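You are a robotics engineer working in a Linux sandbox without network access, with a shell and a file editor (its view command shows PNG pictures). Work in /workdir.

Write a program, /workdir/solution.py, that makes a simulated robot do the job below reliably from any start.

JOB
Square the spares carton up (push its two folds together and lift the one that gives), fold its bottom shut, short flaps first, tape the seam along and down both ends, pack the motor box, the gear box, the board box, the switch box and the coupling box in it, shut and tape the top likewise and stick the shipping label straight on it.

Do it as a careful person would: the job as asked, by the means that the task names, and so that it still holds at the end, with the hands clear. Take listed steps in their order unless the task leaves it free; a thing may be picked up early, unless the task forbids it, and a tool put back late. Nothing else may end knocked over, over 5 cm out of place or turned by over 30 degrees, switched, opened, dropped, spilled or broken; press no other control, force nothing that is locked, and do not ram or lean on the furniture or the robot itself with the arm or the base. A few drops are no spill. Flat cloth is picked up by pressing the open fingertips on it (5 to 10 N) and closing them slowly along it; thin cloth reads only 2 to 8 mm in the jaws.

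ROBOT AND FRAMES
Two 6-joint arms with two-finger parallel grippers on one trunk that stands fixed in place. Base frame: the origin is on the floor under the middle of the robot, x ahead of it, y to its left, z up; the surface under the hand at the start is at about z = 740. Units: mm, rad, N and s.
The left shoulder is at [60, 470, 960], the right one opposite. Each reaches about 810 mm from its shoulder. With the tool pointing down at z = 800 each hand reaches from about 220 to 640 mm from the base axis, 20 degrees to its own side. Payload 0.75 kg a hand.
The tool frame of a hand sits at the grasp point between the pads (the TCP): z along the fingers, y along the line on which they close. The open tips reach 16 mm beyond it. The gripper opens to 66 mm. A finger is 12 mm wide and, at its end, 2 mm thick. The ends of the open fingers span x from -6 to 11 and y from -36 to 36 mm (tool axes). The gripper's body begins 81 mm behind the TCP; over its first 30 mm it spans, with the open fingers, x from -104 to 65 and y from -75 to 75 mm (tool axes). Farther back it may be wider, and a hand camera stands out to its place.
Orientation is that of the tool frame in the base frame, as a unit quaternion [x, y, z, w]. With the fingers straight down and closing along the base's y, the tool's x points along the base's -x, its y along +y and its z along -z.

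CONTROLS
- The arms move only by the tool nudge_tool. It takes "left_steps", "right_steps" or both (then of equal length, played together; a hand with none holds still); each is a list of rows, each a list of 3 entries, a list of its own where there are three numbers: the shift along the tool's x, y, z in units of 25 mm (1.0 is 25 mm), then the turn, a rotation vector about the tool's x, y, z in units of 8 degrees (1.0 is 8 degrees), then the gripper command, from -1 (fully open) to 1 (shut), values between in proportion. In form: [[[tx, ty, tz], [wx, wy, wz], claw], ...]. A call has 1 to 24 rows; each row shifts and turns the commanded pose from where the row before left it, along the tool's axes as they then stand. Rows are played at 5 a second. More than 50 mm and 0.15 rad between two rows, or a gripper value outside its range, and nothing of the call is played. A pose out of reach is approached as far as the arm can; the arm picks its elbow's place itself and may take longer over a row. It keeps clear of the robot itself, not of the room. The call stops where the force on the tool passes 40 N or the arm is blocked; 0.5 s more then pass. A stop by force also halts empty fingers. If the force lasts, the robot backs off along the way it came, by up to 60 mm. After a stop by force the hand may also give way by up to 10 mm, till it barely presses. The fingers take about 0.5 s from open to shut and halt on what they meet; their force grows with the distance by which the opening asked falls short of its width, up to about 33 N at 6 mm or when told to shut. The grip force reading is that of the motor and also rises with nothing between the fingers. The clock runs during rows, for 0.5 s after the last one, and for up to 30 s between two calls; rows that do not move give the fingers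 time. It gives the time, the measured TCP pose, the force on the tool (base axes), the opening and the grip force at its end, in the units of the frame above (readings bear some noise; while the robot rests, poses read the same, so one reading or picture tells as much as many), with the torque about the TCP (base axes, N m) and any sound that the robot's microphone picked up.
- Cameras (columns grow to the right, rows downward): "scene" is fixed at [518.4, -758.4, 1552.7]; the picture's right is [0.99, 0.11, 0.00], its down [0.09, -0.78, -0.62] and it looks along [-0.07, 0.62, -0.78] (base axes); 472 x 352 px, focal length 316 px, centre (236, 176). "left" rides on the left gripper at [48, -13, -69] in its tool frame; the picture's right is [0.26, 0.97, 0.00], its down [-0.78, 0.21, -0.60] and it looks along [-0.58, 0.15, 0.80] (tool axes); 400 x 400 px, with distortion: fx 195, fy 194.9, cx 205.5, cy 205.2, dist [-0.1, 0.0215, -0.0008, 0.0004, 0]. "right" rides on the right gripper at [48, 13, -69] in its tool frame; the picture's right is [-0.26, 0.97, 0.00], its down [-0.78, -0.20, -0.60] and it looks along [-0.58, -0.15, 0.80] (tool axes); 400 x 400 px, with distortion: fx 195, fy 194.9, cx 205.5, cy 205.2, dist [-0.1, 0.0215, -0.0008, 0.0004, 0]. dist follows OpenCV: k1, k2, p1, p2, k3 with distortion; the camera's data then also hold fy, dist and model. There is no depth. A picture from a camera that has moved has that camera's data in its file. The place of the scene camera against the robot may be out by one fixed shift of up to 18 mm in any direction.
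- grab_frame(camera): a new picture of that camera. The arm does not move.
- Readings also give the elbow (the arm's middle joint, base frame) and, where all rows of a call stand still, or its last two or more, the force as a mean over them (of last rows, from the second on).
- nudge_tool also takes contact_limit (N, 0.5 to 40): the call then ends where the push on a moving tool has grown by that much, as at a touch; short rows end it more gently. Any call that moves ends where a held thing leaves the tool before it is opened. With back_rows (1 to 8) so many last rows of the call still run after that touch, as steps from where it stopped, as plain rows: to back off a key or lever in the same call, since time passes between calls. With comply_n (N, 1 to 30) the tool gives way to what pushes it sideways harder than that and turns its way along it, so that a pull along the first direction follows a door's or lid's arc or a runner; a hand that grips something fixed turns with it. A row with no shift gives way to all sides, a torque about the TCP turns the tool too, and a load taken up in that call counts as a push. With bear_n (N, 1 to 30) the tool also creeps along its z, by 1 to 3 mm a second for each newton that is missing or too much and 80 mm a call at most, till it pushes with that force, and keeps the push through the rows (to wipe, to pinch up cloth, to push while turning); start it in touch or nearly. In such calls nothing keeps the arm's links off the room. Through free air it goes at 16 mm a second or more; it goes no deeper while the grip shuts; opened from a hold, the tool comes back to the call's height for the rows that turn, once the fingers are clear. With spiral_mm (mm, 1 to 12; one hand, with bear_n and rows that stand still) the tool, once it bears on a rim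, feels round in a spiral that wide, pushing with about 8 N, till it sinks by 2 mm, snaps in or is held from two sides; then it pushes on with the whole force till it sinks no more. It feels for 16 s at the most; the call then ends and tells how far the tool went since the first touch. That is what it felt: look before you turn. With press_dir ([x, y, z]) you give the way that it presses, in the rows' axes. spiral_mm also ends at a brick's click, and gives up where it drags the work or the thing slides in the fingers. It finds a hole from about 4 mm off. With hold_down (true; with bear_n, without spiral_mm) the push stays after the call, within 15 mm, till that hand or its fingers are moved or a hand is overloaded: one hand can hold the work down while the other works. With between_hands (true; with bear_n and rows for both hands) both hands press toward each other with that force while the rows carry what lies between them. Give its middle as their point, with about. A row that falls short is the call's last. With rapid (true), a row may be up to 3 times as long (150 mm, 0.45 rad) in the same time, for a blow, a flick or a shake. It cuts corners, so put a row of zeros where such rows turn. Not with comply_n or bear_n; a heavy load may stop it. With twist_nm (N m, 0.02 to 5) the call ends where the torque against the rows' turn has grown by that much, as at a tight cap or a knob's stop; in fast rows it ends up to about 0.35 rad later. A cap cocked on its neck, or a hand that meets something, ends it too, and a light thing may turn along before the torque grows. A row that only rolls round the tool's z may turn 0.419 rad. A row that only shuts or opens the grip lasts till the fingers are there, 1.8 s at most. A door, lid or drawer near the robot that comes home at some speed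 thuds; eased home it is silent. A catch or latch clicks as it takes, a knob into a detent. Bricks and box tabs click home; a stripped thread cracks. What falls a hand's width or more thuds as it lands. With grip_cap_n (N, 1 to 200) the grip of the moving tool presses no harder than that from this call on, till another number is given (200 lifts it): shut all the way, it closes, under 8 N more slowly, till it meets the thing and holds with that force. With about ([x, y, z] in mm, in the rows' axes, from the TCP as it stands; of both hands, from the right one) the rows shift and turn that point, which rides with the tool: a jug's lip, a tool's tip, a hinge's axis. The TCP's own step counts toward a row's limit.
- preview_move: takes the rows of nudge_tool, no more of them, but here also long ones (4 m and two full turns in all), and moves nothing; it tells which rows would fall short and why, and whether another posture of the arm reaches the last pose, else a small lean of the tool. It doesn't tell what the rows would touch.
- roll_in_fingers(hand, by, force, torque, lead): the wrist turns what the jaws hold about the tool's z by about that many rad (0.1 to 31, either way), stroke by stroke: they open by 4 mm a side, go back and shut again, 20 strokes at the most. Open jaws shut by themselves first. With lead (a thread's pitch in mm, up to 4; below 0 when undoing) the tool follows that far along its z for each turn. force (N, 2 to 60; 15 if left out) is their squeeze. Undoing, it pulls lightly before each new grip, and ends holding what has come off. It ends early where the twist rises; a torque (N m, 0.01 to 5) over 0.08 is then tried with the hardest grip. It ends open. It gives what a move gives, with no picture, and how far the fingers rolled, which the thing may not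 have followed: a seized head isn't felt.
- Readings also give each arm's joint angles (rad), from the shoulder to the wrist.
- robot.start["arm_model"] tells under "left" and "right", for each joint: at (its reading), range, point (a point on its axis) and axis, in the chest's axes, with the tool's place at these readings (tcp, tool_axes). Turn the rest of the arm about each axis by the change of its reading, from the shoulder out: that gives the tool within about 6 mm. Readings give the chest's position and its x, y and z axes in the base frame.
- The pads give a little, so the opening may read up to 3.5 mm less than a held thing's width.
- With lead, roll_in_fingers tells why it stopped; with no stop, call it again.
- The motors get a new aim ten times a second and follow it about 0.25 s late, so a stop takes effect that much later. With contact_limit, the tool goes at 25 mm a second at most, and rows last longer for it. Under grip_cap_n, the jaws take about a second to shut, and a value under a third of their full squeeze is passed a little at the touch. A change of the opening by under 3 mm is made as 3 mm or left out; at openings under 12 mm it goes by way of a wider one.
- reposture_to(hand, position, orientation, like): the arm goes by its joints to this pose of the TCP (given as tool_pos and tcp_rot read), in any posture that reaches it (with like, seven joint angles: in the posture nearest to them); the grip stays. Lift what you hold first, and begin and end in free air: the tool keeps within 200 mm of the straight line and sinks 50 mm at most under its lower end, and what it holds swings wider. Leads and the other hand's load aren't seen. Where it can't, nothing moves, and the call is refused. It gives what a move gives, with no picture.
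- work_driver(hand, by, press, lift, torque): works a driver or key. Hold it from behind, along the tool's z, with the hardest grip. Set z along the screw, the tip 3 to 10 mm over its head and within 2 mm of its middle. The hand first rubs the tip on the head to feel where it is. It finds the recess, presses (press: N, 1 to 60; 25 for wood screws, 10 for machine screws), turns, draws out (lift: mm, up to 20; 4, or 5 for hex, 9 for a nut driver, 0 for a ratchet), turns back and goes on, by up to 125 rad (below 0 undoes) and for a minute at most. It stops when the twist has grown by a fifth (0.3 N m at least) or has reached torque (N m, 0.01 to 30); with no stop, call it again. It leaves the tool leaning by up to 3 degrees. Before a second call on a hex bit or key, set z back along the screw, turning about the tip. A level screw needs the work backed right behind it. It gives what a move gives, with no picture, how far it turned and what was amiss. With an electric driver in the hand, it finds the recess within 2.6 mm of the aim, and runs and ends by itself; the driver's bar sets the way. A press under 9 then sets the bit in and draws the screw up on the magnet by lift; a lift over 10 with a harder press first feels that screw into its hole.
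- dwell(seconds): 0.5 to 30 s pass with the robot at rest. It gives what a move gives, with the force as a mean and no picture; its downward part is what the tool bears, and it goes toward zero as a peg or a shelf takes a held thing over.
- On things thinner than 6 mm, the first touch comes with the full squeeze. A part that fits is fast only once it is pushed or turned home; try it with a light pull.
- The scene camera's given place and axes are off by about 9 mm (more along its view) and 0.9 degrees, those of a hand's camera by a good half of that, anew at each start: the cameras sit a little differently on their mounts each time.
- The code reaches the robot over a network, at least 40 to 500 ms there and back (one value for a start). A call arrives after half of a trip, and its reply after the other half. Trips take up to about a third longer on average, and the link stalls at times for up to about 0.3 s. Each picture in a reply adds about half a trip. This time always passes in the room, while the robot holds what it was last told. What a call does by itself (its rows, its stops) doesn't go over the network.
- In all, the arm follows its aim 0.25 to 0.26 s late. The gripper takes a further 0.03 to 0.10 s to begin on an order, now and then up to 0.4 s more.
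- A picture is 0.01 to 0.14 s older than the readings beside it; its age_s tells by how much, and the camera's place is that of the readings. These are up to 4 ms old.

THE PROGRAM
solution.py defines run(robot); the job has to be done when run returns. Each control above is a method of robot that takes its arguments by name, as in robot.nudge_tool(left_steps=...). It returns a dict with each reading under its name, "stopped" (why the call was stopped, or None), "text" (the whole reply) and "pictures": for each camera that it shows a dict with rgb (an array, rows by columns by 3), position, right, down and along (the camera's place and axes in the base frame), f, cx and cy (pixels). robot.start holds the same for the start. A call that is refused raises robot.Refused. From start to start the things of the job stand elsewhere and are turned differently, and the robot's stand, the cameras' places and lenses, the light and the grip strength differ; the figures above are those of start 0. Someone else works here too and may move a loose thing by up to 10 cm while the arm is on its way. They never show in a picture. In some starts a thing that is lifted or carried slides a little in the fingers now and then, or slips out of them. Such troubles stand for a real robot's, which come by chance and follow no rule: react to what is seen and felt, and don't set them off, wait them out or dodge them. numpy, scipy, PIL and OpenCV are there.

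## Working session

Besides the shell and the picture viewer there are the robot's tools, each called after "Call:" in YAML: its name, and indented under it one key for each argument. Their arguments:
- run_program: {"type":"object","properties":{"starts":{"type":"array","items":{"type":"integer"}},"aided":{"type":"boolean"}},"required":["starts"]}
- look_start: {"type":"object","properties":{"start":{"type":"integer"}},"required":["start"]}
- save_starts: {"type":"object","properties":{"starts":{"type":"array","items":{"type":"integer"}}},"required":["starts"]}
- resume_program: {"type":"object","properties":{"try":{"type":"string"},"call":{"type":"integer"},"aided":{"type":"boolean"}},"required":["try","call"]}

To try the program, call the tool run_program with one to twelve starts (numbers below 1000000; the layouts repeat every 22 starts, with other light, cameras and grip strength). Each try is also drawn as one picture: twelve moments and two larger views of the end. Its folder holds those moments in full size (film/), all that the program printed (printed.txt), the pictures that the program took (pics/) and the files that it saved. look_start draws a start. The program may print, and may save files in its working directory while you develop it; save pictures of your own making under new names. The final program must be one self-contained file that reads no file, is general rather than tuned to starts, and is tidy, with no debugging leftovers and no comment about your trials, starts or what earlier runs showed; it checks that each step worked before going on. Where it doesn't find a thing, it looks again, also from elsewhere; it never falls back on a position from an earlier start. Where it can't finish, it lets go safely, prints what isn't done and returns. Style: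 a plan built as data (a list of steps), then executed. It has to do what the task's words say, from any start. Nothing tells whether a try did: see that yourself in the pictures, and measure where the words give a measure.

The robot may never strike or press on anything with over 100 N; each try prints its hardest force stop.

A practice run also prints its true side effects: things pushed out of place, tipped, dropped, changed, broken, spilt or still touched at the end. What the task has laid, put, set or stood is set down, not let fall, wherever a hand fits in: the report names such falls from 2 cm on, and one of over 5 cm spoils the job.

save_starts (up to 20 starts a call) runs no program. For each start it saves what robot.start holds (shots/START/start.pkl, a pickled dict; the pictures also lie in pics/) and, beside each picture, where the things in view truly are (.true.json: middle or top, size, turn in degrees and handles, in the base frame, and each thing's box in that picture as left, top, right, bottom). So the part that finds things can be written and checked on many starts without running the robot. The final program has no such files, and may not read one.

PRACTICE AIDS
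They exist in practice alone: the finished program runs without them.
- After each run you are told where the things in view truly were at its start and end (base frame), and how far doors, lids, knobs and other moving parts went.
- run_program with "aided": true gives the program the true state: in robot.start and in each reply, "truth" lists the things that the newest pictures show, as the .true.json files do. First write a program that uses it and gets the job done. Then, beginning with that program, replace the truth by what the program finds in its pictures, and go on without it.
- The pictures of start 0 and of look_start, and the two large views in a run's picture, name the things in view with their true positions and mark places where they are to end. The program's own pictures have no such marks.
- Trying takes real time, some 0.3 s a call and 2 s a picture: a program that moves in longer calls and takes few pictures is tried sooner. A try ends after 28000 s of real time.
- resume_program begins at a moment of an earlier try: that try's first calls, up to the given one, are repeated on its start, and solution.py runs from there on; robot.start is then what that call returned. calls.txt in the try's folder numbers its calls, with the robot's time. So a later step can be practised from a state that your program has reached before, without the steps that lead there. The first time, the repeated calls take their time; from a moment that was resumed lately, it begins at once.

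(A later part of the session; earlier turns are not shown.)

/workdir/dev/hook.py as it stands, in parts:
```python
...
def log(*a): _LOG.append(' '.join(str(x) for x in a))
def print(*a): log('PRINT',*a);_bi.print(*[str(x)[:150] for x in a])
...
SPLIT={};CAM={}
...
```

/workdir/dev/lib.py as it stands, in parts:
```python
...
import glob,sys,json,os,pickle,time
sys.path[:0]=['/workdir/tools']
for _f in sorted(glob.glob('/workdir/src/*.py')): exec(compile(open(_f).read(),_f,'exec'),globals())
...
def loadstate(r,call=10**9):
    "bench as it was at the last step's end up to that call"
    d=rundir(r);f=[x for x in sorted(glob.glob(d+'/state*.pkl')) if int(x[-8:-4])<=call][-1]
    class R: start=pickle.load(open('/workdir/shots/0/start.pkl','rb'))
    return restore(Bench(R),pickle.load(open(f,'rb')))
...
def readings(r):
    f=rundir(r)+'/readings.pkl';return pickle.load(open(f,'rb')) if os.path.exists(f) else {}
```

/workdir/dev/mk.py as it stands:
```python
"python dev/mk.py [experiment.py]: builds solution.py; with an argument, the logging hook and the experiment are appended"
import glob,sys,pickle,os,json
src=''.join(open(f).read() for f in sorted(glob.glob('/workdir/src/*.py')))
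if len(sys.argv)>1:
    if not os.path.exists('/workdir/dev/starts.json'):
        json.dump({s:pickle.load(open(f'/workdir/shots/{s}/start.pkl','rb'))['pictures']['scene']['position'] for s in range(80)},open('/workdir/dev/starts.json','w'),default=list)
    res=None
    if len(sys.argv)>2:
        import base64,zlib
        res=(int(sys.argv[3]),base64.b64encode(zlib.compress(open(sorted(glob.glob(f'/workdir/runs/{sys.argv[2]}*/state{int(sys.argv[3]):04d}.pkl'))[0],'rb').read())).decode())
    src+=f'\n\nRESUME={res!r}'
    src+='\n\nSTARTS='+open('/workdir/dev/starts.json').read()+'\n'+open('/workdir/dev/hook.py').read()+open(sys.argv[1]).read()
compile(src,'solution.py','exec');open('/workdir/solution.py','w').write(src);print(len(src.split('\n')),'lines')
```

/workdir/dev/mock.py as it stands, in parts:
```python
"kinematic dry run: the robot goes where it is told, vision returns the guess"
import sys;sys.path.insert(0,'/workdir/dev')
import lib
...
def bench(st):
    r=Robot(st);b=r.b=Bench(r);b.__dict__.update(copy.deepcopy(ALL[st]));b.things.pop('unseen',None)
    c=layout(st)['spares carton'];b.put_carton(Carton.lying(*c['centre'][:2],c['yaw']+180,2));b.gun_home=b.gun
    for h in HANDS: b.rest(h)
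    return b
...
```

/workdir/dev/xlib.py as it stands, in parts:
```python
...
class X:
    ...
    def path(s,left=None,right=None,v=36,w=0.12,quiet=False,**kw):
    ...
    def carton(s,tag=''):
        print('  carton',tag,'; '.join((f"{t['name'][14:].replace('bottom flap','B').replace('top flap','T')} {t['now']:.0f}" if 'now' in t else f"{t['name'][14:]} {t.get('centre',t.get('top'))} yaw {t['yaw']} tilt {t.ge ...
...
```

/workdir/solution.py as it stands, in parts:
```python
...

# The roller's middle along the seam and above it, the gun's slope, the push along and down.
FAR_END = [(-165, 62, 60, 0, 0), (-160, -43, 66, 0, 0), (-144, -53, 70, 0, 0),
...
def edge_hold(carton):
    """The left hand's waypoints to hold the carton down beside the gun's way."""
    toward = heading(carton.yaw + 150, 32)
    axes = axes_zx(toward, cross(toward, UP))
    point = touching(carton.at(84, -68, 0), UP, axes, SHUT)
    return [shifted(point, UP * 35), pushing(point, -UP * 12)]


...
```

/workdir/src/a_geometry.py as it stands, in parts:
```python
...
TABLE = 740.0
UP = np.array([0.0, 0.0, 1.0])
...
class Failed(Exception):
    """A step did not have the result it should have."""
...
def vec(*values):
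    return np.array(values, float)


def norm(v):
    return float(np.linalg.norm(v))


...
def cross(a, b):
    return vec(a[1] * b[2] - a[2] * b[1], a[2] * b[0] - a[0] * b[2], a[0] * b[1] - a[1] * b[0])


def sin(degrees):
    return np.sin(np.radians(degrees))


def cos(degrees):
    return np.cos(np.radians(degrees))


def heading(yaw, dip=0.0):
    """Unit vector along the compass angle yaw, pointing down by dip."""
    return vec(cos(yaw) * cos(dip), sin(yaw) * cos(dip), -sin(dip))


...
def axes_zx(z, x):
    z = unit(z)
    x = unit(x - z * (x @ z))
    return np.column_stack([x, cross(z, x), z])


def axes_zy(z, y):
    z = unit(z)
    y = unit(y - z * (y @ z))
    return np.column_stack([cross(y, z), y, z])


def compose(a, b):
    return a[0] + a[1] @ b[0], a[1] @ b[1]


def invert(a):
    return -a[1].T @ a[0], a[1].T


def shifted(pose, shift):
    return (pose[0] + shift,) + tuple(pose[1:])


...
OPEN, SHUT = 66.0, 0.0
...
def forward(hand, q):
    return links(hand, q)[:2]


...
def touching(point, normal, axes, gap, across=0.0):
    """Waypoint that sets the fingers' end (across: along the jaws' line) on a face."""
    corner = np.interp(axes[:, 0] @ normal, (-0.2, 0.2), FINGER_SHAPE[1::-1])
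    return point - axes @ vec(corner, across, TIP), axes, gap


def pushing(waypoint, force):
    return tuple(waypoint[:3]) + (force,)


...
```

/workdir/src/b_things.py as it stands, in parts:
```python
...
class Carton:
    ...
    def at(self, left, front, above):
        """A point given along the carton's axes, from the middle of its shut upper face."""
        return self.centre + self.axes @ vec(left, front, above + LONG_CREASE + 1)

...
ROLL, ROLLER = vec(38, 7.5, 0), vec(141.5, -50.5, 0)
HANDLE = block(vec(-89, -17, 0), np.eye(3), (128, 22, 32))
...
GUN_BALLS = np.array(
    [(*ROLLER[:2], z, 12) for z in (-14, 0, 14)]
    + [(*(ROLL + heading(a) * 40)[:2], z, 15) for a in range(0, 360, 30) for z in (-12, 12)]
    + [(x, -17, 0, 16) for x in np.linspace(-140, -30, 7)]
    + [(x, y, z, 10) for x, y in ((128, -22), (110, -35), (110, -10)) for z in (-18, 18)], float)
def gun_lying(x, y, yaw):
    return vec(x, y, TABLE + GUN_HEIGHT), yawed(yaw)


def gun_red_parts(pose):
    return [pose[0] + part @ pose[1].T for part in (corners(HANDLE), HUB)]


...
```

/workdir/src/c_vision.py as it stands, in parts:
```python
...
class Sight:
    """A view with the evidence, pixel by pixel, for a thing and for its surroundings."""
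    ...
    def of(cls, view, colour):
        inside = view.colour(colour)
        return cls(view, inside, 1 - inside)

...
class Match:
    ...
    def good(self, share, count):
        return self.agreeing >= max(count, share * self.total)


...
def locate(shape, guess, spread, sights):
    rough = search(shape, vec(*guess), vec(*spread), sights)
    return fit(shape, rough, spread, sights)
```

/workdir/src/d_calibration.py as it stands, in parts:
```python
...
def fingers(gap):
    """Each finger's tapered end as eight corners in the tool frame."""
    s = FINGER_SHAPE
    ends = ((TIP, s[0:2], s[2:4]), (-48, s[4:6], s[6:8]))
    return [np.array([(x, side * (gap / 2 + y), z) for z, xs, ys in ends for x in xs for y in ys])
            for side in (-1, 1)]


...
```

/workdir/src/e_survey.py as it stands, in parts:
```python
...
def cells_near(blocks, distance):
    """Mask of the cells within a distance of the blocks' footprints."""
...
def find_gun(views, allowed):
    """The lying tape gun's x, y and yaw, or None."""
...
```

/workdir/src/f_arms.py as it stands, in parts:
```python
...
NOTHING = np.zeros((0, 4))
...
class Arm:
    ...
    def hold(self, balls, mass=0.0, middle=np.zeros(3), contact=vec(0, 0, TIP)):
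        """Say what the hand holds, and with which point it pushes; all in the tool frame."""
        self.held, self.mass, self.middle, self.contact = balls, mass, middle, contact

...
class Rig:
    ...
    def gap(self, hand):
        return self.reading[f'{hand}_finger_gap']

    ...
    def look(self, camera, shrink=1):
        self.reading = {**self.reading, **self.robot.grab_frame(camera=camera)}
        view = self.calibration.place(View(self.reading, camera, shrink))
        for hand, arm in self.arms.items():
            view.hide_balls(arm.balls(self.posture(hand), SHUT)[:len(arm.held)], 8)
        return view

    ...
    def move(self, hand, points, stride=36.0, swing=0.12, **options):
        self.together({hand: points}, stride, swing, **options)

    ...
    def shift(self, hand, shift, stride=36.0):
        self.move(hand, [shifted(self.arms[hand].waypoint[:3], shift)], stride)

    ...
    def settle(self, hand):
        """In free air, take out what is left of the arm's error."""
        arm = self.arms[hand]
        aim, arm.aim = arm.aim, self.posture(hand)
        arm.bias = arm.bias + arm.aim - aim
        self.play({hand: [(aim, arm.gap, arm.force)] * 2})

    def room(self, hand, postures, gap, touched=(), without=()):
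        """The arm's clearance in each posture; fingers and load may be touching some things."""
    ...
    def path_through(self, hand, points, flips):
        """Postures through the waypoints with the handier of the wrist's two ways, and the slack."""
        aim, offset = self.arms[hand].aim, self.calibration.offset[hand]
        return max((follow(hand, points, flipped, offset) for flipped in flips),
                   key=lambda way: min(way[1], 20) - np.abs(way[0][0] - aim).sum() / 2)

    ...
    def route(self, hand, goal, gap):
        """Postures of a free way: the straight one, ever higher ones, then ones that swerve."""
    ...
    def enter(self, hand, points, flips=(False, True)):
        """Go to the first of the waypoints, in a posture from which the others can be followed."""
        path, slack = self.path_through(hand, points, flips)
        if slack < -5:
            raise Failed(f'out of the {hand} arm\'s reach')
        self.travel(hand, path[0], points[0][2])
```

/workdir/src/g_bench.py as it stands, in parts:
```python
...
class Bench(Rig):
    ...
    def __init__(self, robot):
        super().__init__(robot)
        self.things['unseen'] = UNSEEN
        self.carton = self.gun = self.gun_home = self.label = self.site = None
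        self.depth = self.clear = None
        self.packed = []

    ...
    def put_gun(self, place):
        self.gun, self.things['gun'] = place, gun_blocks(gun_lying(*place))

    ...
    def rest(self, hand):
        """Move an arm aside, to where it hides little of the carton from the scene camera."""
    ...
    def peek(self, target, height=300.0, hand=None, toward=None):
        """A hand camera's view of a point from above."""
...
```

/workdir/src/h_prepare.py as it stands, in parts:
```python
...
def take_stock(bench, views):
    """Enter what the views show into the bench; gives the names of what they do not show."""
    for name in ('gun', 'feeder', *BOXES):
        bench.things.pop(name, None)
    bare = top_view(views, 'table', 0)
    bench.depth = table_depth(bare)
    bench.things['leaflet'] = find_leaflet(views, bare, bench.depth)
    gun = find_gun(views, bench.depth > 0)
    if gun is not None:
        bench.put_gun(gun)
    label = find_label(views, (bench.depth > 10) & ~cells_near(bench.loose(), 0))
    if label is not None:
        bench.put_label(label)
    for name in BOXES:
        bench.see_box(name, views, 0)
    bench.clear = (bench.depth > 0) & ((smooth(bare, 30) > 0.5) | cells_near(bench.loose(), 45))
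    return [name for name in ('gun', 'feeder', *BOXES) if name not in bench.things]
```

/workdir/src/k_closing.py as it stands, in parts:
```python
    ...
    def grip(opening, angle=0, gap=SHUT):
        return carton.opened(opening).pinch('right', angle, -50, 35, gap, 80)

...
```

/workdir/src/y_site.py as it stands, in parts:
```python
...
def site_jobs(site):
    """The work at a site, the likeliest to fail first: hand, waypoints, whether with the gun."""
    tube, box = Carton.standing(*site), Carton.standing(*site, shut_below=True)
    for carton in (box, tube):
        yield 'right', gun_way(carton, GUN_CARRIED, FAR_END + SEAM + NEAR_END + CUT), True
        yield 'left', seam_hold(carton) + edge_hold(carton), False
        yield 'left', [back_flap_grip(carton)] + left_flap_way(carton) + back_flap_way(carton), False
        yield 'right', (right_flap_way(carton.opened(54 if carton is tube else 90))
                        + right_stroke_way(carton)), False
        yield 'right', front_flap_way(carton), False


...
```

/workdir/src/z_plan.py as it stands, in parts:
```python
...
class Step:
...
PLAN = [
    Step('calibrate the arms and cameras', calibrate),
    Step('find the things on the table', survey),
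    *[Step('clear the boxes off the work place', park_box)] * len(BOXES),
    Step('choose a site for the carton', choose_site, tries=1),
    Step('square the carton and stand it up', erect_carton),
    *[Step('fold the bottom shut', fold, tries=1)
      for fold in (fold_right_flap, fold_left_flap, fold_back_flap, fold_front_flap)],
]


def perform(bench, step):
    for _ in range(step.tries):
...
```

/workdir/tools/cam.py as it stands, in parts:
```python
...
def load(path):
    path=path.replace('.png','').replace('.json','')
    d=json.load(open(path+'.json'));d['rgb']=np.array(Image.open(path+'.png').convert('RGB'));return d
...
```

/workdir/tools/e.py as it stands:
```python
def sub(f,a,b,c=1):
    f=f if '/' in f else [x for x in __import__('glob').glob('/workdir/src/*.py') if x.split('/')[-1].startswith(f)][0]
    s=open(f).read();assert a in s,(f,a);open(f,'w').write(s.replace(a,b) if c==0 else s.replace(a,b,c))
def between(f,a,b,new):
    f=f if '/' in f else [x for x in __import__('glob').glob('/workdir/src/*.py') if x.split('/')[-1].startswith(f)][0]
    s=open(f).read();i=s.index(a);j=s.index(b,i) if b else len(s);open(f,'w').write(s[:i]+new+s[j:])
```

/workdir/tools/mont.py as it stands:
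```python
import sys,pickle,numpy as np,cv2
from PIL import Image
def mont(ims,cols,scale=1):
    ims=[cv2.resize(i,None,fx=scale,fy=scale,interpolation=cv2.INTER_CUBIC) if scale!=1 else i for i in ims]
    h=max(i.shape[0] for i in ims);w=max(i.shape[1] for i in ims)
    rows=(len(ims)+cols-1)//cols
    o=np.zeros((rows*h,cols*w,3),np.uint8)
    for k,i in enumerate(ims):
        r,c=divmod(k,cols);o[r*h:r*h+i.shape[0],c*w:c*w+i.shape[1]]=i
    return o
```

```bash
cd /workdir; cat dev/e33.py | head -70
```

```text
class Box:
    def __init__(s,x,top=188):
        T=x.seen;a,b=(V(*T['spares carton '+n+' bottom flap']['pivot']) for n in('left','right'))
        s.c=(a+b)/2;s.c[2]=740;s.d=unit((a-b)*V(1,1,0));s.l=np.cross(s.d,Z);s.top=top;s.P=np.degrees(np.arctan2(s.d[1],s.d[0]))
        print('  box',s.c,round(s.P,1))
    def at(s,a,b,z): return s.c+s.d*a+s.l*b+Z*z
    def hand(s,a,b,z,zd,zl,xdir,g,fin=0):
        ax=-unit(Z+s.d*np.tan(np.radians(zd))+s.l*np.tan(np.radians(zl)));M=framex(ax,xdir)
        y=fin*np.sign(M[:,1]@s.d)*(16.5*(1-g)+2)
        return tip(s.at(a,b,z),M,0,y),M,g
    def side(s,a,b,z,az,el,g,sg=1,fin=0):
        M=framex(toward(s.P+az+180,el),Z*sg);y=fin*np.sign(M[:,1]@s.l)*(16.5*(1-g)+2)
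        return tip(s.at(a,b,z),M,0,y),M,g
    def arc(s,a,r): a=np.radians(a);return 120-r*np.sin(a)+5*np.cos(a),s.top-4+r*np.cos(a)+5*np.sin(a)
    def larc(s,a,r): a=np.radians(a);return 85-r*np.sin(a)+5*np.cos(a),s.top+r*np.cos(a)+5*np.sin(a)
    def pinch(s,n,a,b,lean,sx,g,r=70,dz=0):
        "pinch flap n at fold angle a; b along crease (l for short, d for long flaps); lean toward +b; tool x toward sx*b"
        o,e,z,t={'N':(s.d,122,s.top-4,s.l),'F':(-s.d,122,s.top-4,s.l),'L':(s.l,87,s.top,s.d),'R':(-s.l,87,s.top,s.d)}[n]
        a,k=np.radians([a,lean]);up=Z*np.cos(a)-o*np.sin(a)
        return s.c+o*e+Z*(z+dz)+t*b+up*r,framex(-(up*np.cos(k)+t*np.sin(k)),t*sx),g
def lbox(x):
    B=Box(x);t=x.seen['spares carton back bottom flap'];B.d=-unit(V(*t['axis'])*V(1,1,0));B.d*=np.sign(B.d[1]);B.l=np.cross(B.d,Z)
    B.c=V(*t['pivot'])-B.l*85;B.c[2]=740;print('  box',B.c,B.d*100);return B
def mkbox(c,P,top=188):
    s=Box.__new__(Box);s.c=V(*c,740);s.P=P;P=np.radians(P);s.d=V(np.cos(P),np.sin(P),0);s.l=np.cross(s.d,Z);s.top=top;return s
def _upper(s,n,a,t,b,lean,sx,gap,r=56,dz=0):
    "tool turned by t like a pinch; the outer fingertip lies on the flap (angle a) at radius r"
    M=s.pinch(n,t,b,lean,sx,1)[1];p,Ma,_=s.pinch(n,a,b,0,sx,1,r,dz);o={'N':s.d,'F':-s.d,'L':s.l,'R':-s.l}[n]
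    out=lambda a:o*np.cos(np.radians(a))+Z*np.sin(np.radians(a))
    return p+out(a)*2-M@V(0,np.sign(M[:,1]@out(t))*gap/2,16),M,1-gap/33
def _straddle(s,n,b,z,gap,ll,xs,ui=None):
    o={'N':s.d,'F':-s.d}[n];M=framex(-unit(Z+s.l*np.tan(np.radians(ll))),s.l*xs)
    return tip(s.c+o*(126-gap/2 if ui is None else ui+gap/2)+s.l*b+Z*(s.top-4+z),M),M,1-gap/33
Box.upper=_upper;Box.straddle=_straddle
def _edge(s,a,b,z,az,el,xs=-1):
    M=framex(toward(s.P+az+180,el),np.cross(toward(s.P+az,0),Z)*xs);return tip(s.at(a,b,z),M),M,1
Box.edge=_edge
TILT=np.radians(36)
MG=frame([np.sin(TILT),0,-np.cos(TILT)],[0,1,0]);PG=V(-48,-17,-3)   # tool in gun frame
ROLLER=V(141.5,-50.5,0)
def gunG(P,psi):
    a,s=np.radians([P,psi]);d=V(np.cos(a),np.sin(a),0);gx=-(d*np.cos(s)+Z*np.sin(s));gy=-d*np.sin(s)+Z*np.cos(s)
    return np.column_stack([gx,gy,np.cross(gx,gy)])
def gun(p,P,psi):
    "tool pose for roller centre at p, pull azimuth P, handle elevation psi"
    G=gunG(P,psi);return V(*p)+G@(PG-ROLLER),G@MG
def gtruth(x,B):
    t=x.fresh.get('red tape gun')
    if not t: print('  no gun in view');return
    c,hd=V(*t['centre']),V(*t['handles'][0]);v=hd-c
    psi=np.degrees(np.arctan2(v[2],v@B.d))+10.4;G=gunG(B.P,psi);r=c+G@ROLLER-V(0,0,0);r=r-B.l*(v@B.l)*1.5-B.c
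    print('  gun roller u %.0f b %.0f z %.0f psi %.1f yaw %s tilt %s'%(r@B.d,r@B.l,r[2],psi,t['yaw'],t['tilt']))
    for k,t in x.fresh.items():
        if not any(w in k for w in('spares','box','label','leaflet','gun')): print('  ',t)
def main(x):
    x.pic('scene');B=Box(x);h='left';p,M=x.cmd[h]
    for T in(0,30,60,120,240):
        for i in range(T//30): x.r.dwell(seconds=30);x.n+=1
        x.go(h,p+Z*35,v=12,quiet=True);x.go(h,p+Z*70,v=12,quiet=True);x.pic('scene');x.carton(f'{T} t={x.last["time"]}')
        x.go(h,p+Z*30,v=12,quiet=True);x.go(h,p,v=8,quiet=True);x.pic('scene');x.carton('down')
```

```bash
cd /workdir && cat > src/l_taping.py <<'E'


# ------------------------------------------------------------ steps: taping

GUN_MASS, GUN_HANDLE_WIDTH = 0.5, 22.0
GUN_TAKEN, GUN_CARRIED = vec(-48, -3, 36), vec(-48, -3, 40)

# The roller's middle along the seam and above it, the gun's slope, the push along and down.
APPROACH = [(-165, 62, 60, 0, 0), (-160, -43, 66, 0, 0), (-144, -53, 70, 0, 0)]
FAR_END = [(-136, -53, 70, 6.5, 0), (-136, -8, 68, 6.5, 0)]
FAR_EDGE = [(-133, 3, 66, 6, 3.5), (-126, 10, 63, 4, 6), (-115, 12, 61, 1.5, 7.5),
            (-50, 12, 58, 1, 7.5)]
SEAM = [(30, 12, 50, 1, 7.5), (100, 12, 42, 1, 7.5), (117, 12, 34, 0, 7.5)]
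NEAR_EDGE = [(126, 10, 29, -3, 6), (133, 3, 25, -5.5, 3.5), (136, -8, 24, -6.5, 0)]
NEAR_END = [(136, -60, 24, -6.5, 0)]
CUT = [(143, -60, 26, 0, 0), (143, 0, 36, 0, 0), (120, 50, 50, 0, 0), (70, 75, 55, 0, 0)]
TAPING = APPROACH + FAR_END + FAR_EDGE + SEAM + NEAR_EDGE + NEAR_END + CUT


def tool_on_gun(grip):
    """The tool's pose in the gun's frame; grip is its x and z there, and its lean."""
    along, up, lean = grip
    return vec(along, HANDLE[0, 1], up), axes_zy(vec(sin(lean), 0, -cos(lean)), vec(0, 1, 0))


def gun_way(carton, grip, stations):
    """Waypoints that lead the gun's roller through the stations."""
    left, front, _ = carton.axes.T
    way = []
    for along, above, slope, push, down in stations:
        axes = np.column_stack([-left * cos(slope) - UP * sin(slope),
                                UP * cos(slope) - left * sin(slope), front])
        pose = carton.at(along, 0, above) - axes @ ROLLER, axes
        way.append(compose(pose, tool_on_gun(grip)) + (SHUT, left * push - UP * down))
    return way


def hold_gun(arm, grip):
    origin, axes = invert(tool_on_gun(grip))
    balls = np.column_stack([origin + GUN_BALLS[:, :3] @ axes.T, GUN_BALLS[:, 3]])
    arm.hold(balls, GUN_MASS, origin + axes @ ROLL, origin + axes @ ROLLER)


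def edge_hold(carton):
    """The left hand's waypoints to hold the carton down beside the gun's way."""
    toward = heading(carton.yaw + 150, 32)
    axes = axes_zx(toward, cross(toward, UP))
    point = touching(carton.at(84, -68, 0), UP, axes, SHUT)
    return [shifted(point, UP * 35), pushing(point, -UP * 12)]


def on_lying_gun(place, grip, gap, rise):
    """Waypoints from above the lying gun down to a grip on it."""
    point = compose(gun_lying(*place), tool_on_gun(grip)) + (gap,)
    return [shifted(point, UP * rise), point]


def see_lying_gun(bench):
    """Find the gun anew with the right hand's camera; gives by how much it is off."""
    before = bench.gun
    views = [bench.look('right')]
    match = locate(lambda v: gun_red_parts(gun_lying(*v)), before, (6, 6, 3),
                   [Sight.of(views[0], 'red')])
    place = match.values if match.good(0.6, 40) else None
    for height in (260, 380):
        if place is None:
            views += [bench.peek(vec(*before[:2], TABLE), height, 'right'), bench.look('scene')]
            place = find_gun(views, cells_near(bench.things['gun'], 200))
    if place is None:
        raise Failed('the tape gun is not to be seen')
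    place[2] = before[2] + (place[2] - before[2] + 180) % 360 - 180
    bench.put_gun(place)
    return norm((place - before) * (1, 1, 2)) + 100 * (len(views) > 1)


def see_held_gun(bench):
    """Find how the gun sits in the fingers."""
    arm = bench.arms['right']
    arm.hold(NOTHING)
    sight, tool = Sight.of(bench.look('right'), 'red'), bench.pose('right')
    match = locate(lambda v: gun_red_parts(compose(tool, invert(tool_on_gun(v)))),
                   bench.gun_grip, (6, 4, 3), [sight])
    if match.good(0.5, 40):
        bench.gun_grip = match.values
    hold_gun(arm, bench.gun_grip)


def take_gun(bench):
    arm = bench.arms['right']
    for _ in range(3):
        bench.enter('right', on_lying_gun(bench.gun, GUN_TAKEN, OPEN, 90))
        if see_lying_gun(bench) < 25:
            break
    bench.move('right', on_lying_gun(bench.gun, GUN_TAKEN, OPEN, 40), 10)
    bench.settle('right')
    bench.grip('right', SHUT)
    if abs(bench.gap('right') + 1 - GUN_HANDLE_WIDTH) > 4.5:
        raise Failed('the fingers did not close on the gun\'s handle')
    bench.gun_grip, bench.things['gun'] = GUN_CARRIED, []
    bench.move('right', [pushing(on_lying_gun(bench.gun, GUN_CARRIED, SHUT, 25)[0], UP * 4)], 4)
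    hold_gun(arm, GUN_CARRIED)
    bench.shift('right', UP * 90, 12)
    see_held_gun(bench)


def lead_gun(bench, stations, stride):
    bench.move('right', gun_way(bench.carton, bench.gun_grip, stations), stride, 0.06)


def tape_far_end(bench):
    bench.enter('right', gun_way(bench.carton, bench.gun_grip, TAPING))
    see_held_gun(bench)
    lead_gun(bench, APPROACH, 14)
    bench.settle('right')
    lead_gun(bench, FAR_END[:1], 4)
    lead_gun(bench, FAR_END[1:], 6)
    lead_gun(bench, FAR_EDGE, 6)


def tape_seam(bench):
    bench.shift('left', UP * 25, 8)
    way = edge_hold(bench.carton)
    bench.move('left', way[:1], 20, 0.1)
    bench.move('left', way[1:], 8)
    lead_gun(bench, SEAM, 9)


def tape_near_end(bench):
    lead_gun(bench, NEAR_EDGE, 4)
    lead_gun(bench, NEAR_END, 6)
    lead_gun(bench, CUT, 12)
    bench.shift('left', UP * 40, 10)


def return_gun(bench):
    arm = bench.arms['right']
    bench.rest('left')
    bench.enter('right', on_lying_gun(bench.gun_home, bench.gun_grip, SHUT, 70))
    see_held_gun(bench)
    above, down = on_lying_gun(bench.gun_home, bench.gun_grip, SHUT, 20)
    bench.move('right', [above], 10)
    bench.settle('right')
    bench.move('right', [pushing(down, -UP * 5)], 4)
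    arm.hold(NOTHING)
    bench.move('right', [down], 4)
    bench.grip('right', 50)
    bench.put_gun(bench.gun_home)
    bench.move('right', on_lying_gun(bench.gun, GUN_TAKEN, OPEN, 90)[:1], 15)
    see_lying_gun(bench)
E
python - <<'E'
import sys;sys.path.insert(0,'/workdir/tools')
from e import *
sub('y_site',"gun_way(carton, GUN_CARRIED, FAR_END + SEAM + NEAR_END + CUT)","gun_way(carton, GUN_CARRIED, TAPING)")
sub('g_bench',"self.carton = self.gun = self.gun_home = self.label = self.site = None","self.carton = self.gun = self.gun_home = self.gun_grip = self.label = self.site = None")
sub('h_prepare',"        bench.put_gun(gun)\n","        bench.put_gun(gun)\n        bench.gun_home = gun\n")
sub('z_plan',"      for fold in (fold_right_flap, fold_left_flap, fold_back_flap, fold_front_flap)],\n","""      for fold in (fold_right_flap, fold_left_flap, fold_back_flap, fold_front_flap)],
    Step('take the tape gun', take_gun),
    *[Step('tape the bottom', part, tries=1) for part in (tape_far_end, tape_seam, tape_near_end)],
    Step('put the tape gun back', return_gun),
""")
E
cat > /tmp/t31.py <<'E'
import sys;sys.path.insert(0,'/workdir/dev')
from lib import *
b=loadstate('085_start0');c=b.carton;print(b.gun,c.centre,c.yaw)
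A=b.arms['right'];L=b.arms['left']
w=on_lying_gun(b.gun,GUN_TAKEN,OPEN,90)
for f in (False,True): q,s=b.path_through('right',w,(f,));print(f,s,q[0].round(2).tolist())
A.aim=b.path_through('right',w,(False,))[0][0];hold_gun(A,GUN_CARRIED);b.things['gun']=[]
W=gun_way(c,GUN_CARRIED,TAPING)
for f in (False,True): q,s=b.path_through('right',W,(f,));print(f,s,q[0].round(2).tolist())
q,s=b.path_through('right',W,(False,True))
P=b.route('right',q[0],SHUT);G=invert(tool_on_gun(GUN_CARRIED))
for p in P: g=compose(forward('right',p),G);print(p.round(2).tolist(),g[0].round(),g[1][2].round(2).tolist())
fl=q[0][4]<0
for st,w in zip(TAPING,W):
    if st[0]>-50: L.aim=b.path_through('left',edge_hold(c),(False,))[0][-1];L.gap=0
    qq,s=b.path_through('right',[w],(fl,));print(st,'slack %.0f'%s,'arm %.0f'%b.room('right',qq,0,without=list(b.things))[0],qq[0].round(2).tolist())
E
python /tmp/t31.py
```

```text
[ 528.2 -640.9   11.2] [ 460.9 -202.   877.5] 124.99884417883737
False 70.7667361018202 [-0.62, 0.35, 1.97, 0.93, 0.56, -1.55]
True 63.75806635515383 [-0.62, 0.35, 1.97, -2.21, -0.56, 1.59]
False -1074.434036776278 [0.47, -0.08, 1.59, -0.34, 0.7, 2.91]
True -5.537211288249594 [0.47, -0.08, 1.59, 2.8, -0.7, -0.23]
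[-0.62, 0.35, 1.97, 0.93, 0.56, -1.55] [ 528. -641.  856.] [-0.07, 0.0, 1.0]
[-0.57, 0.33, 1.95, 1.01, 0.51, -1.49] [ 555. -638.  880.] [0.0, 0.01, 1.0]
[-0.52, 0.31, 1.93, 1.1, 0.45, -1.43] [ 579. -633.  905.] [0.07, 0.04, 1.0]
[-0.47, 0.29, 1.92, 1.18, 0.39, -1.37] [ 601. -627.  930.] [0.14, 0.09, 0.99]
[-0.42, 0.27, 1.9, 1.27, 0.33, -1.31] [ 618. -621.  956.] [0.2, 0.15, 0.97]
[-0.37, 0.25, 1.88, 1.35, 0.28, -1.25] [ 633. -613.  982.] [0.25, 0.23, 0.94]
[-0.32, 0.23, 1.86, 1.44, 0.22, -1.19] [ 645. -604. 1006.] [0.28, 0.31, 0.91]
[-0.27, 0.21, 1.85, 1.52, 0.16, -1.13] [ 653. -595. 1030.] [0.3, 0.4, 0.86]
[-0.22, 0.19, 1.83, 1.61, 0.1, -1.07] [ 659. -585. 1051.] [0.3, 0.5, 0.81]
[-0.17, 0.17, 1.81, 1.69, 0.05, -1.01] [ 662. -575. 1071.] [0.28, 0.59, 0.76]
[-0.12, 0.15, 1.79, 1.78, -0.01, -0.95] [ 664. -563. 1088.] [0.25, 0.68, 0.69]
[-0.07, 0.13, 1.78, 1.87, -0.07, -0.89] [ 663. -551. 1102.] [0.19, 0.76, 0.62]
[-0.02, 0.12, 1.76, 1.95, -0.13, -0.83] [ 660. -537. 1115.] [0.12, 0.83, 0.55]
[0.03, 0.1, 1.74, 2.04, -0.18, -0.77] [ 656. -522. 1124.] [0.04, 0.88, 0.47]
[0.08, 0.08, 1.73, 2.12, -0.24, -0.71] [ 650. -506. 1131.] [-0.06, 0.92, 0.4]
[0.13, 0.06, 1.71, 2.21, -0.3, -0.65] [ 642. -488. 1136.] [-0.16, 0.93, 0.33]
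[0.18, 0.04, 1.69, 2.29, -0.36, -0.59] [ 634. -468. 1140.] [-0.27, 0.93, 0.26]
[0.23, 0.02, 1.67, 2.38, -0.41, -0.53] [ 623. -447. 1141.] [-0.39, 0.9, 0.19]
[0.28, -0.0, 1.66, 2.46, -0.47, -0.47] [ 611. -424. 1141.] [-0.5, 0.86, 0.14]
[0.33, -0.02, 1.64, 2.55, -0.53, -0.41] [ 597. -398. 1141.] [-0.61, 0.79, 0.09]
[0.38, -0.04, 1.62, 2.63, -0.58, -0.35] [ 580. -372. 1140.] [-0.7, 0.71, 0.05]
[0.43, -0.06, 1.6, 2.72, -0.64, -0.29] [ 562. -344. 1139.] [-0.79, 0.61, 0.02]
[0.47, -0.08, 1.59, 2.8, -0.7, -0.23] [ 540. -315. 1139.] [-0.87, 0.5, -0.0]
(-165, 62, 60, 0, 0) slack 41 arm 133 [0.47, -0.08, 1.59, 2.8, -0.7, -0.23]
(-160, -43, 66, 0, 0) slack 22 arm 106 [0.4, -0.04, 1.85, 2.9, -0.4, -0.23]
(-144, -53, 70, 0, 0) slack -6 arm 105 [0.38, -0.03, 1.86, 3.04, -0.4, -0.31]
(-136, -53, 70, 6.5, 0) slack 4 arm 98 [0.41, -0.04, 1.86, 2.99, -0.4, -0.26]
(-136, -8, 68, 6.5, 0) slack 15 arm 104 [0.44, -0.07, 1.76, 2.94, -0.53, -0.23]
(-133, 3, 66, 6, 3.5) slack 33 arm 99 [0.48, -0.08, 1.74, 2.84, -0.56, -0.16]
(-126, 10, 63, 4, 6) slack 63 arm 86 [0.54, -0.09, 1.75, 2.69, -0.59, -0.03]
(-115, 12, 61, 1.5, 7.5) slack 87 arm 72 [0.61, -0.09, 1.75, 2.57, -0.61, 0.08]
(-50, 12, 58, 1, 7.5) slack 125 arm 41 [0.85, -0.05, 1.74, 2.31, -0.76, 0.38]
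(30, 12, 50, 1, 7.5) slack 142 arm 63 [1.15, 0.1, 1.62, 2.08, -1.03, 0.6]
(100, 12, 42, 1, 7.5) slack 100 arm 33 [1.35, 0.33, 1.4, 1.99, -1.26, 0.63]
(117, 12, 34, 0, 7.5) slack 82 arm 26 [1.42, 0.47, 1.29, 1.91, -1.37, 0.6]
(126, 10, 29, -3, 6) slack 72 arm 25 [1.46, 0.55, 1.22, 1.87, -1.42, 0.57]
(133, 3, 25, -5.5, 3.5) slack 65 arm 24 [1.48, 0.63, 1.17, 1.83, -1.46, 0.56]
(136, -8, 24, -6.5, 0) slack 64 arm 24 [1.49, 0.66, 1.17, 1.82, -1.47, 0.58]
(136, -60, 24, -6.5, 0) slack 74 arm 23 [1.49, 0.73, 1.23, 1.8, -1.44, 0.7]
(143, -60, 26, 0, 0) slack 71 arm 24 [1.49, 0.72, 1.22, 1.82, -1.43, 0.7]
(143, 0, 36, 0, 0) slack 70 arm 25 [1.45, 0.52, 1.21, 1.94, -1.39, 0.61]
(120, 50, 50, 0, 0) slack 76 arm 41 [1.33, 0.28, 1.25, 2.13, -1.28, 0.52]
(70, 75, 55, 0, 0) slack 89 arm 66 [1.18, 0.13, 1.33, 2.24, -1.18, 0.42]
```

```bash
cd /workdir && python - <<'E'
import sys;sys.path.insert(0,'/workdir/tools')
from e import *
between('l_taping',"APPROACH = [","SEAM = [","""APPROACH = [(-160, 62, 58, 0, 0), (-156, -43, 62, 0, 0), (-143, -53, 65, 0, 0)]
FAR_END = [(-136, -53, 65, 6.5, 0), (-136, -8, 64, 6.5, 0)]
FAR_EDGE = [(-133, 3, 63, 6, 3.5), (-126, 10, 62, 4, 6), (-115, 12, 60, 1.5, 7.5),
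            (-50, 12, 58, 1, 7.5)]
""")
E
sed -n 5,20p src/l_taping.py; python /tmp/t31.py | tail -20 | head -6
cat > dev/x6.py <<'E'
SPLIT.update(tape_far_end=2,tape_seam=2,tape_near_end=2)
PLAN[:]=PLAN[-5:]
def back_off(b): pass
_snap0=snap
def snap(s,what='spares',camera='scene'):
    _snap0(s);t=_TRUTH.get('red tape gun')
    if t and s.gun_grip is not None:
        g=compose(s.pose('right'),invert(tool_on_gun(s.gun_grip)))
        log('      gun true-model (carton axes)',(vec(*t['centre'])-g[0])@s.carton.axes,'handle',(vec(*t['handles'][0])-g[0]-g[1]@HANDLE[0])@s.carton.axes,'roller',(g[0]+g[1]@ROLLER-s.carton.at(0,0,0))@s.carton.axes)
_shg=see_held_gun
def see_held_gun(b): _shg(b);log('   grip',b.gun_grip);snap(b)
_slg=see_lying_gun
def see_lying_gun(b): r=_slg(b);log('   lying gun',b.gun,r,_TRUTH.get('red tape gun'));return r
def experiment(start):
    t0=take_gun
    def tg(b): b.gun_home=b.gun;t0(b)
    PLAN[0].action=tg
E
python dev/mk.py dev/x6.py 085_start0 249
```

```text
GUN_MASS, GUN_HANDLE_WIDTH = 0.5, 22.0
GUN_TAKEN, GUN_CARRIED = vec(-48, -3, 36), vec(-48, -3, 40)

# The roller's middle along the seam and above it, the gun's slope, the push along and down.
APPROACH = [(-160, 62, 58, 0, 0), (-156, -43, 62, 0, 0), (-143, -53, 65, 0, 0)]
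FAR_END = [(-136, -53, 65, 6.5, 0), (-136, -8, 64, 6.5, 0)]
FAR_EDGE = [(-133, 3, 63, 6, 3.5), (-126, 10, 62, 4, 6), (-115, 12, 60, 1.5, 7.5),
            (-50, 12, 58, 1, 7.5)]
SEAM = [(30, 12, 50, 1, 7.5), (100, 12, 42, 1, 7.5), (117, 12, 34, 0, 7.5)]
NEAR_EDGE = [(126, 10, 29, -3, 6), (133, 3, 25, -5.5, 3.5), (136, -8, 24, -6.5, 0)]
NEAR_END = [(136, -60, 24, -6.5, 0)]
CUT = [(143, -60, 26, 0, 0), (143, 0, 36, 0, 0), (120, 50, 50, 0, 0), (70, 75, 55, 0, 0)]
TAPING = APPROACH + FAR_END + FAR_EDGE + SEAM + NEAR_EDGE + NEAR_END + CUT


def tool_on_gun(grip):
(-160, 62, 58, 0, 0) slack 60 arm 121 [0.52, -0.09, 1.61, 2.71, -0.7, -0.16]
(-156, -43, 62, 0, 0) slack 52 arm 87 [0.47, -0.05, 1.89, 2.62, -0.4, 0.02]
(-143, -53, 65, 0, 0) slack 48 arm 85 [0.46, -0.04, 1.89, 2.71, -0.38, -0.03]
(-136, -53, 65, 6.5, 0) slack 50 arm 79 [0.48, -0.04, 1.9, 2.67, -0.39, 0.02]
(-136, -8, 64, 6.5, 0) slack 53 arm 88 [0.5, -0.08, 1.79, 2.74, -0.52, -0.07]
(-133, 3, 63, 6, 3.5) slack 61 arm 87 [0.52, -0.08, 1.76, 2.71, -0.56, -0.05]
2422 lines
```

Call:
resume_program:
  try: "085_start0"
  call: 249
  aided: true

```text
start 0: the program ran to its end; ended at 487 s after 11 calls; force stops 0; side effects: sc carton back bottom is still touched; sc carton front bottom is still touched; sc gun is still touched; picture: runs/086_start0/film.png
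truly, at the start (base frame, mm): spares carton middle [420.0, -255.0, 742.0], turned -71.0 degrees; motor box middle [376.0, -40.0, 763.0], turned -94.0 degrees; spares carton inside top [378.0, -269.0, 828.0], turned -71.0 degrees; gear box middle [441.0, 102.0, 756.0], turned 21.0 degrees; board box middle [501.0, -26.0, 751.0], turned -78.0 degrees; switch box middle [379.0, 196.0, 753.0], turned 48.0 degrees; coupling box middle [593.0, -156.0, 755.0], turned 106.0 degrees; shipping label middle [557.0, 163.0, 815.0], turned -75.0 degrees; spares carton left bottom flap middle [323.0, -251.0, 749.0], turned to 0.0 degrees (shut 90.0, open 0.0); spares carton left wall middle [408.0, -221.0, 749.0], turned to 2.0 degrees (shut 90.0, open 0.0); spares carton front bottom flap middle [331.0, -286.0, 742.0], turned to 0.0 degrees (shut 90.0, open 0.0); spares carton left top flap middle [493.0, -192.0, 749.0], turned to 0.0 degrees (shut 90.0, open 0.0); spares carton front top flap middle [508.0, -223.0, 742.0], turned to 0.0 degrees (shut 90.0, open 0.0); spares carton back bottom flap middle [388.0, -446.0, 752.0], turned to 0.0 degrees (shut 90.0, open 0.0); spares carton back wall middle [476.0, -415.0, 752.0], turned to 178.0 degrees (shut 90.0, open 0.0); label feeder middle [582.0, 169.0, 777.0], turned -75.0 degrees
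truly, at the end (base frame, mm): spares carton middle [384.0, -250.0, 876.0], turned -55.0 degrees; spares carton inside top [455.0, -200.0, 921.0], turned -55.0 degrees; gear box middle [479.0, -904.0, 756.0], turned -46.0 degrees; shipping label middle [557.0, 163.0, 815.0], turned -75.0 degrees; spares carton left bottom flap middle [411.0, -139.0, 923.0], turned to 90.0 degrees (shut 90.0, open 0.0); red tape gun middle [638.0, -602.0, 1032.0], turned -20.0 degrees; spares carton front bottom flap middle [420.0, -225.0, 927.0], turned to 90.3 degrees (shut 90.0, open 0.0); spares carton back bottom flap middle [495.0, -180.0, 927.0], turned to 90.3 degrees (shut 90.0, open 0.0); spares carton back wall middle [530.0, -156.0, 876.0], turned to 92.3 degrees (shut 90.0, open 0.0); spares carton right bottom flap middle [504.0, -266.0, 923.0], turned to 90.0 degrees (shut 90.0, open 0.0); spares carton front top flap middle [385.0, -249.0, 783.0], turned to 1.7 degrees (shut 90.0, open 0.0); spares carton right wall middle [527.0, -302.0, 876.0], turned to 87.7 degrees (shut 90.0, open 0.0); spares carton right top flap middle [527.0, -303.0, 786.0], turned to 0.0 degrees (shut 90.0, open 0.0); label feeder middle [582.0, 169.0, 777.0], turned -75.0 degrees
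truly, parts that move: spares carton left bottom flap turns from 90 (shut) to 0 (open) degrees: 0 at the start, -8 to 90 on the way, 90 at the end; spares carton left wall turns from 90 (shut) to 0 (open) degrees: 2 at the start, 2 to 130 on the way, 87.7 at the end; spares carton front bottom flap turns from 90 (shut) to 0 (open) degrees: 0 at the start, -1.3 to 90.3 on the way, 90.3 at the end; spares carton left top flap turns from 90 (shut) to 0 (open) degrees: 0 at the start, -1.4 to 0 on the way, -1.2 at the end; spares carton front top flap turns from 90 (shut) to 0 (open) degrees: 0 at the start, 0 to 2.4 on the way, 1.7 at the end; spares carton back bottom flap turns from 90 (shut) to 0 (open) degrees: 0 at the start, -4.9 to 90.3 on the way, 90.3 at the end; spares carton back wall turns from 90 (shut) to 0 (open) degrees: 178 at the start, 50 to 178 on the way, 92.3 at the end; spares carton right bottom flap turns from 90 (shut) to 0 (open) degrees: -0 at the start, -0.4 to 111.6 on the way, 90 at the end
trouble in "tape the bottom": refused: it found no way there; nothing moved
not done: tape the bottom; put the tape gun back
```

```bash
cd /workdir && dev/p 086 400; python - <<'E'
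import sys;sys.path.insert(0,'/workdir/dev')
from lib import *
R=readings('086');print([(n,list(x['pictures'])) for n,x in R.items() if x['pictures']])
M=pickle.load(open('runs/086_start0/moves.pkl','rb'));print(M[-1]['cmds'][-1].round(2).tolist(),M[-1]['after'].round(2).tolist())
E
```

```text
/workdir/runs/086_start0
START 0
resumed; lags [array([ 0.7,  1.3, -1.9]), array([-1.3,  1.2,  1.5])]
== take the tape gun () call 249 t468
   lying gun [ 526.8 -645.    11.9] 4.454543373929044 {'name': 'red tape gun', 'centre': [524.0, -646.0, 769.0], 'size': [307.0, 125.0, 58.0], 'yaw': 10.0, 'tilt': 0, 'foot_top_z': [740.0, 798.0], 'handles': [[435.0, -679.0, 769.0]]}
#252 t475 take_gun:2109 | r lag(0,1,0) r0 g66.1 F(0,0,0) est(2,-1,-1) rd8
#253 t477 settle:1162 take_gun:2110 | r lag(1,-1,0) r0 g66.1 F(0,0,0) est(2,-1,0) rd9
#254 t478 grip:1155 take_gun:2111 | r lag(1,-2,0) r0 g21.6 F(0,0,0) est(0,0,1) rd5
#255 t480 take_gun:2115 | r lag(2,-1,1) r0 g21.6 F(0,0,4) est(2,-1,4) rd16
#256 t483 take_gun:2117 | r lag(3,-1,4) r1 g21.6 F(0,0,0) est(0,0,-2) rd11
   grip [-48.  -3.  40.]
    snap 258:  [384, -250, 876] y-55.0 t90; backB 90; backW 92; frontB 90; frontT 2; leftB 90; rightB 90; rightW 88
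      gun true-model (carton axes) [0.5 2.9 2.2] handle [ 3.3  7.1 -0.5] roller [-507.1   89.7  -38.3]
   cpu 0 site [ 452.6 -194.1  119.6]
MARK 258
== tape the bottom () call 258 t483
#259 STOP ['reposture:1115', 'travel:1235', 'enter:1244'] refused: it found no way there; nothing moved [ 1.4 -0.6 -7.7]
PRINT trouble in "tape the bottom": refused: it found no way there; nothing moved
   cpu 0 site [ 452.6 -194.1  119.6]
MARK 259
PRINT not done: tape the bottom; put the tape gun back
[(251, ['right']), (257, ['right']), (258, ['scene'])]
[-0.34, 0.15, 1.84, 1.49, 0.28, -1.25] [-0.34, 0.19, 1.87, 1.46, 0.28, -1.23]
```

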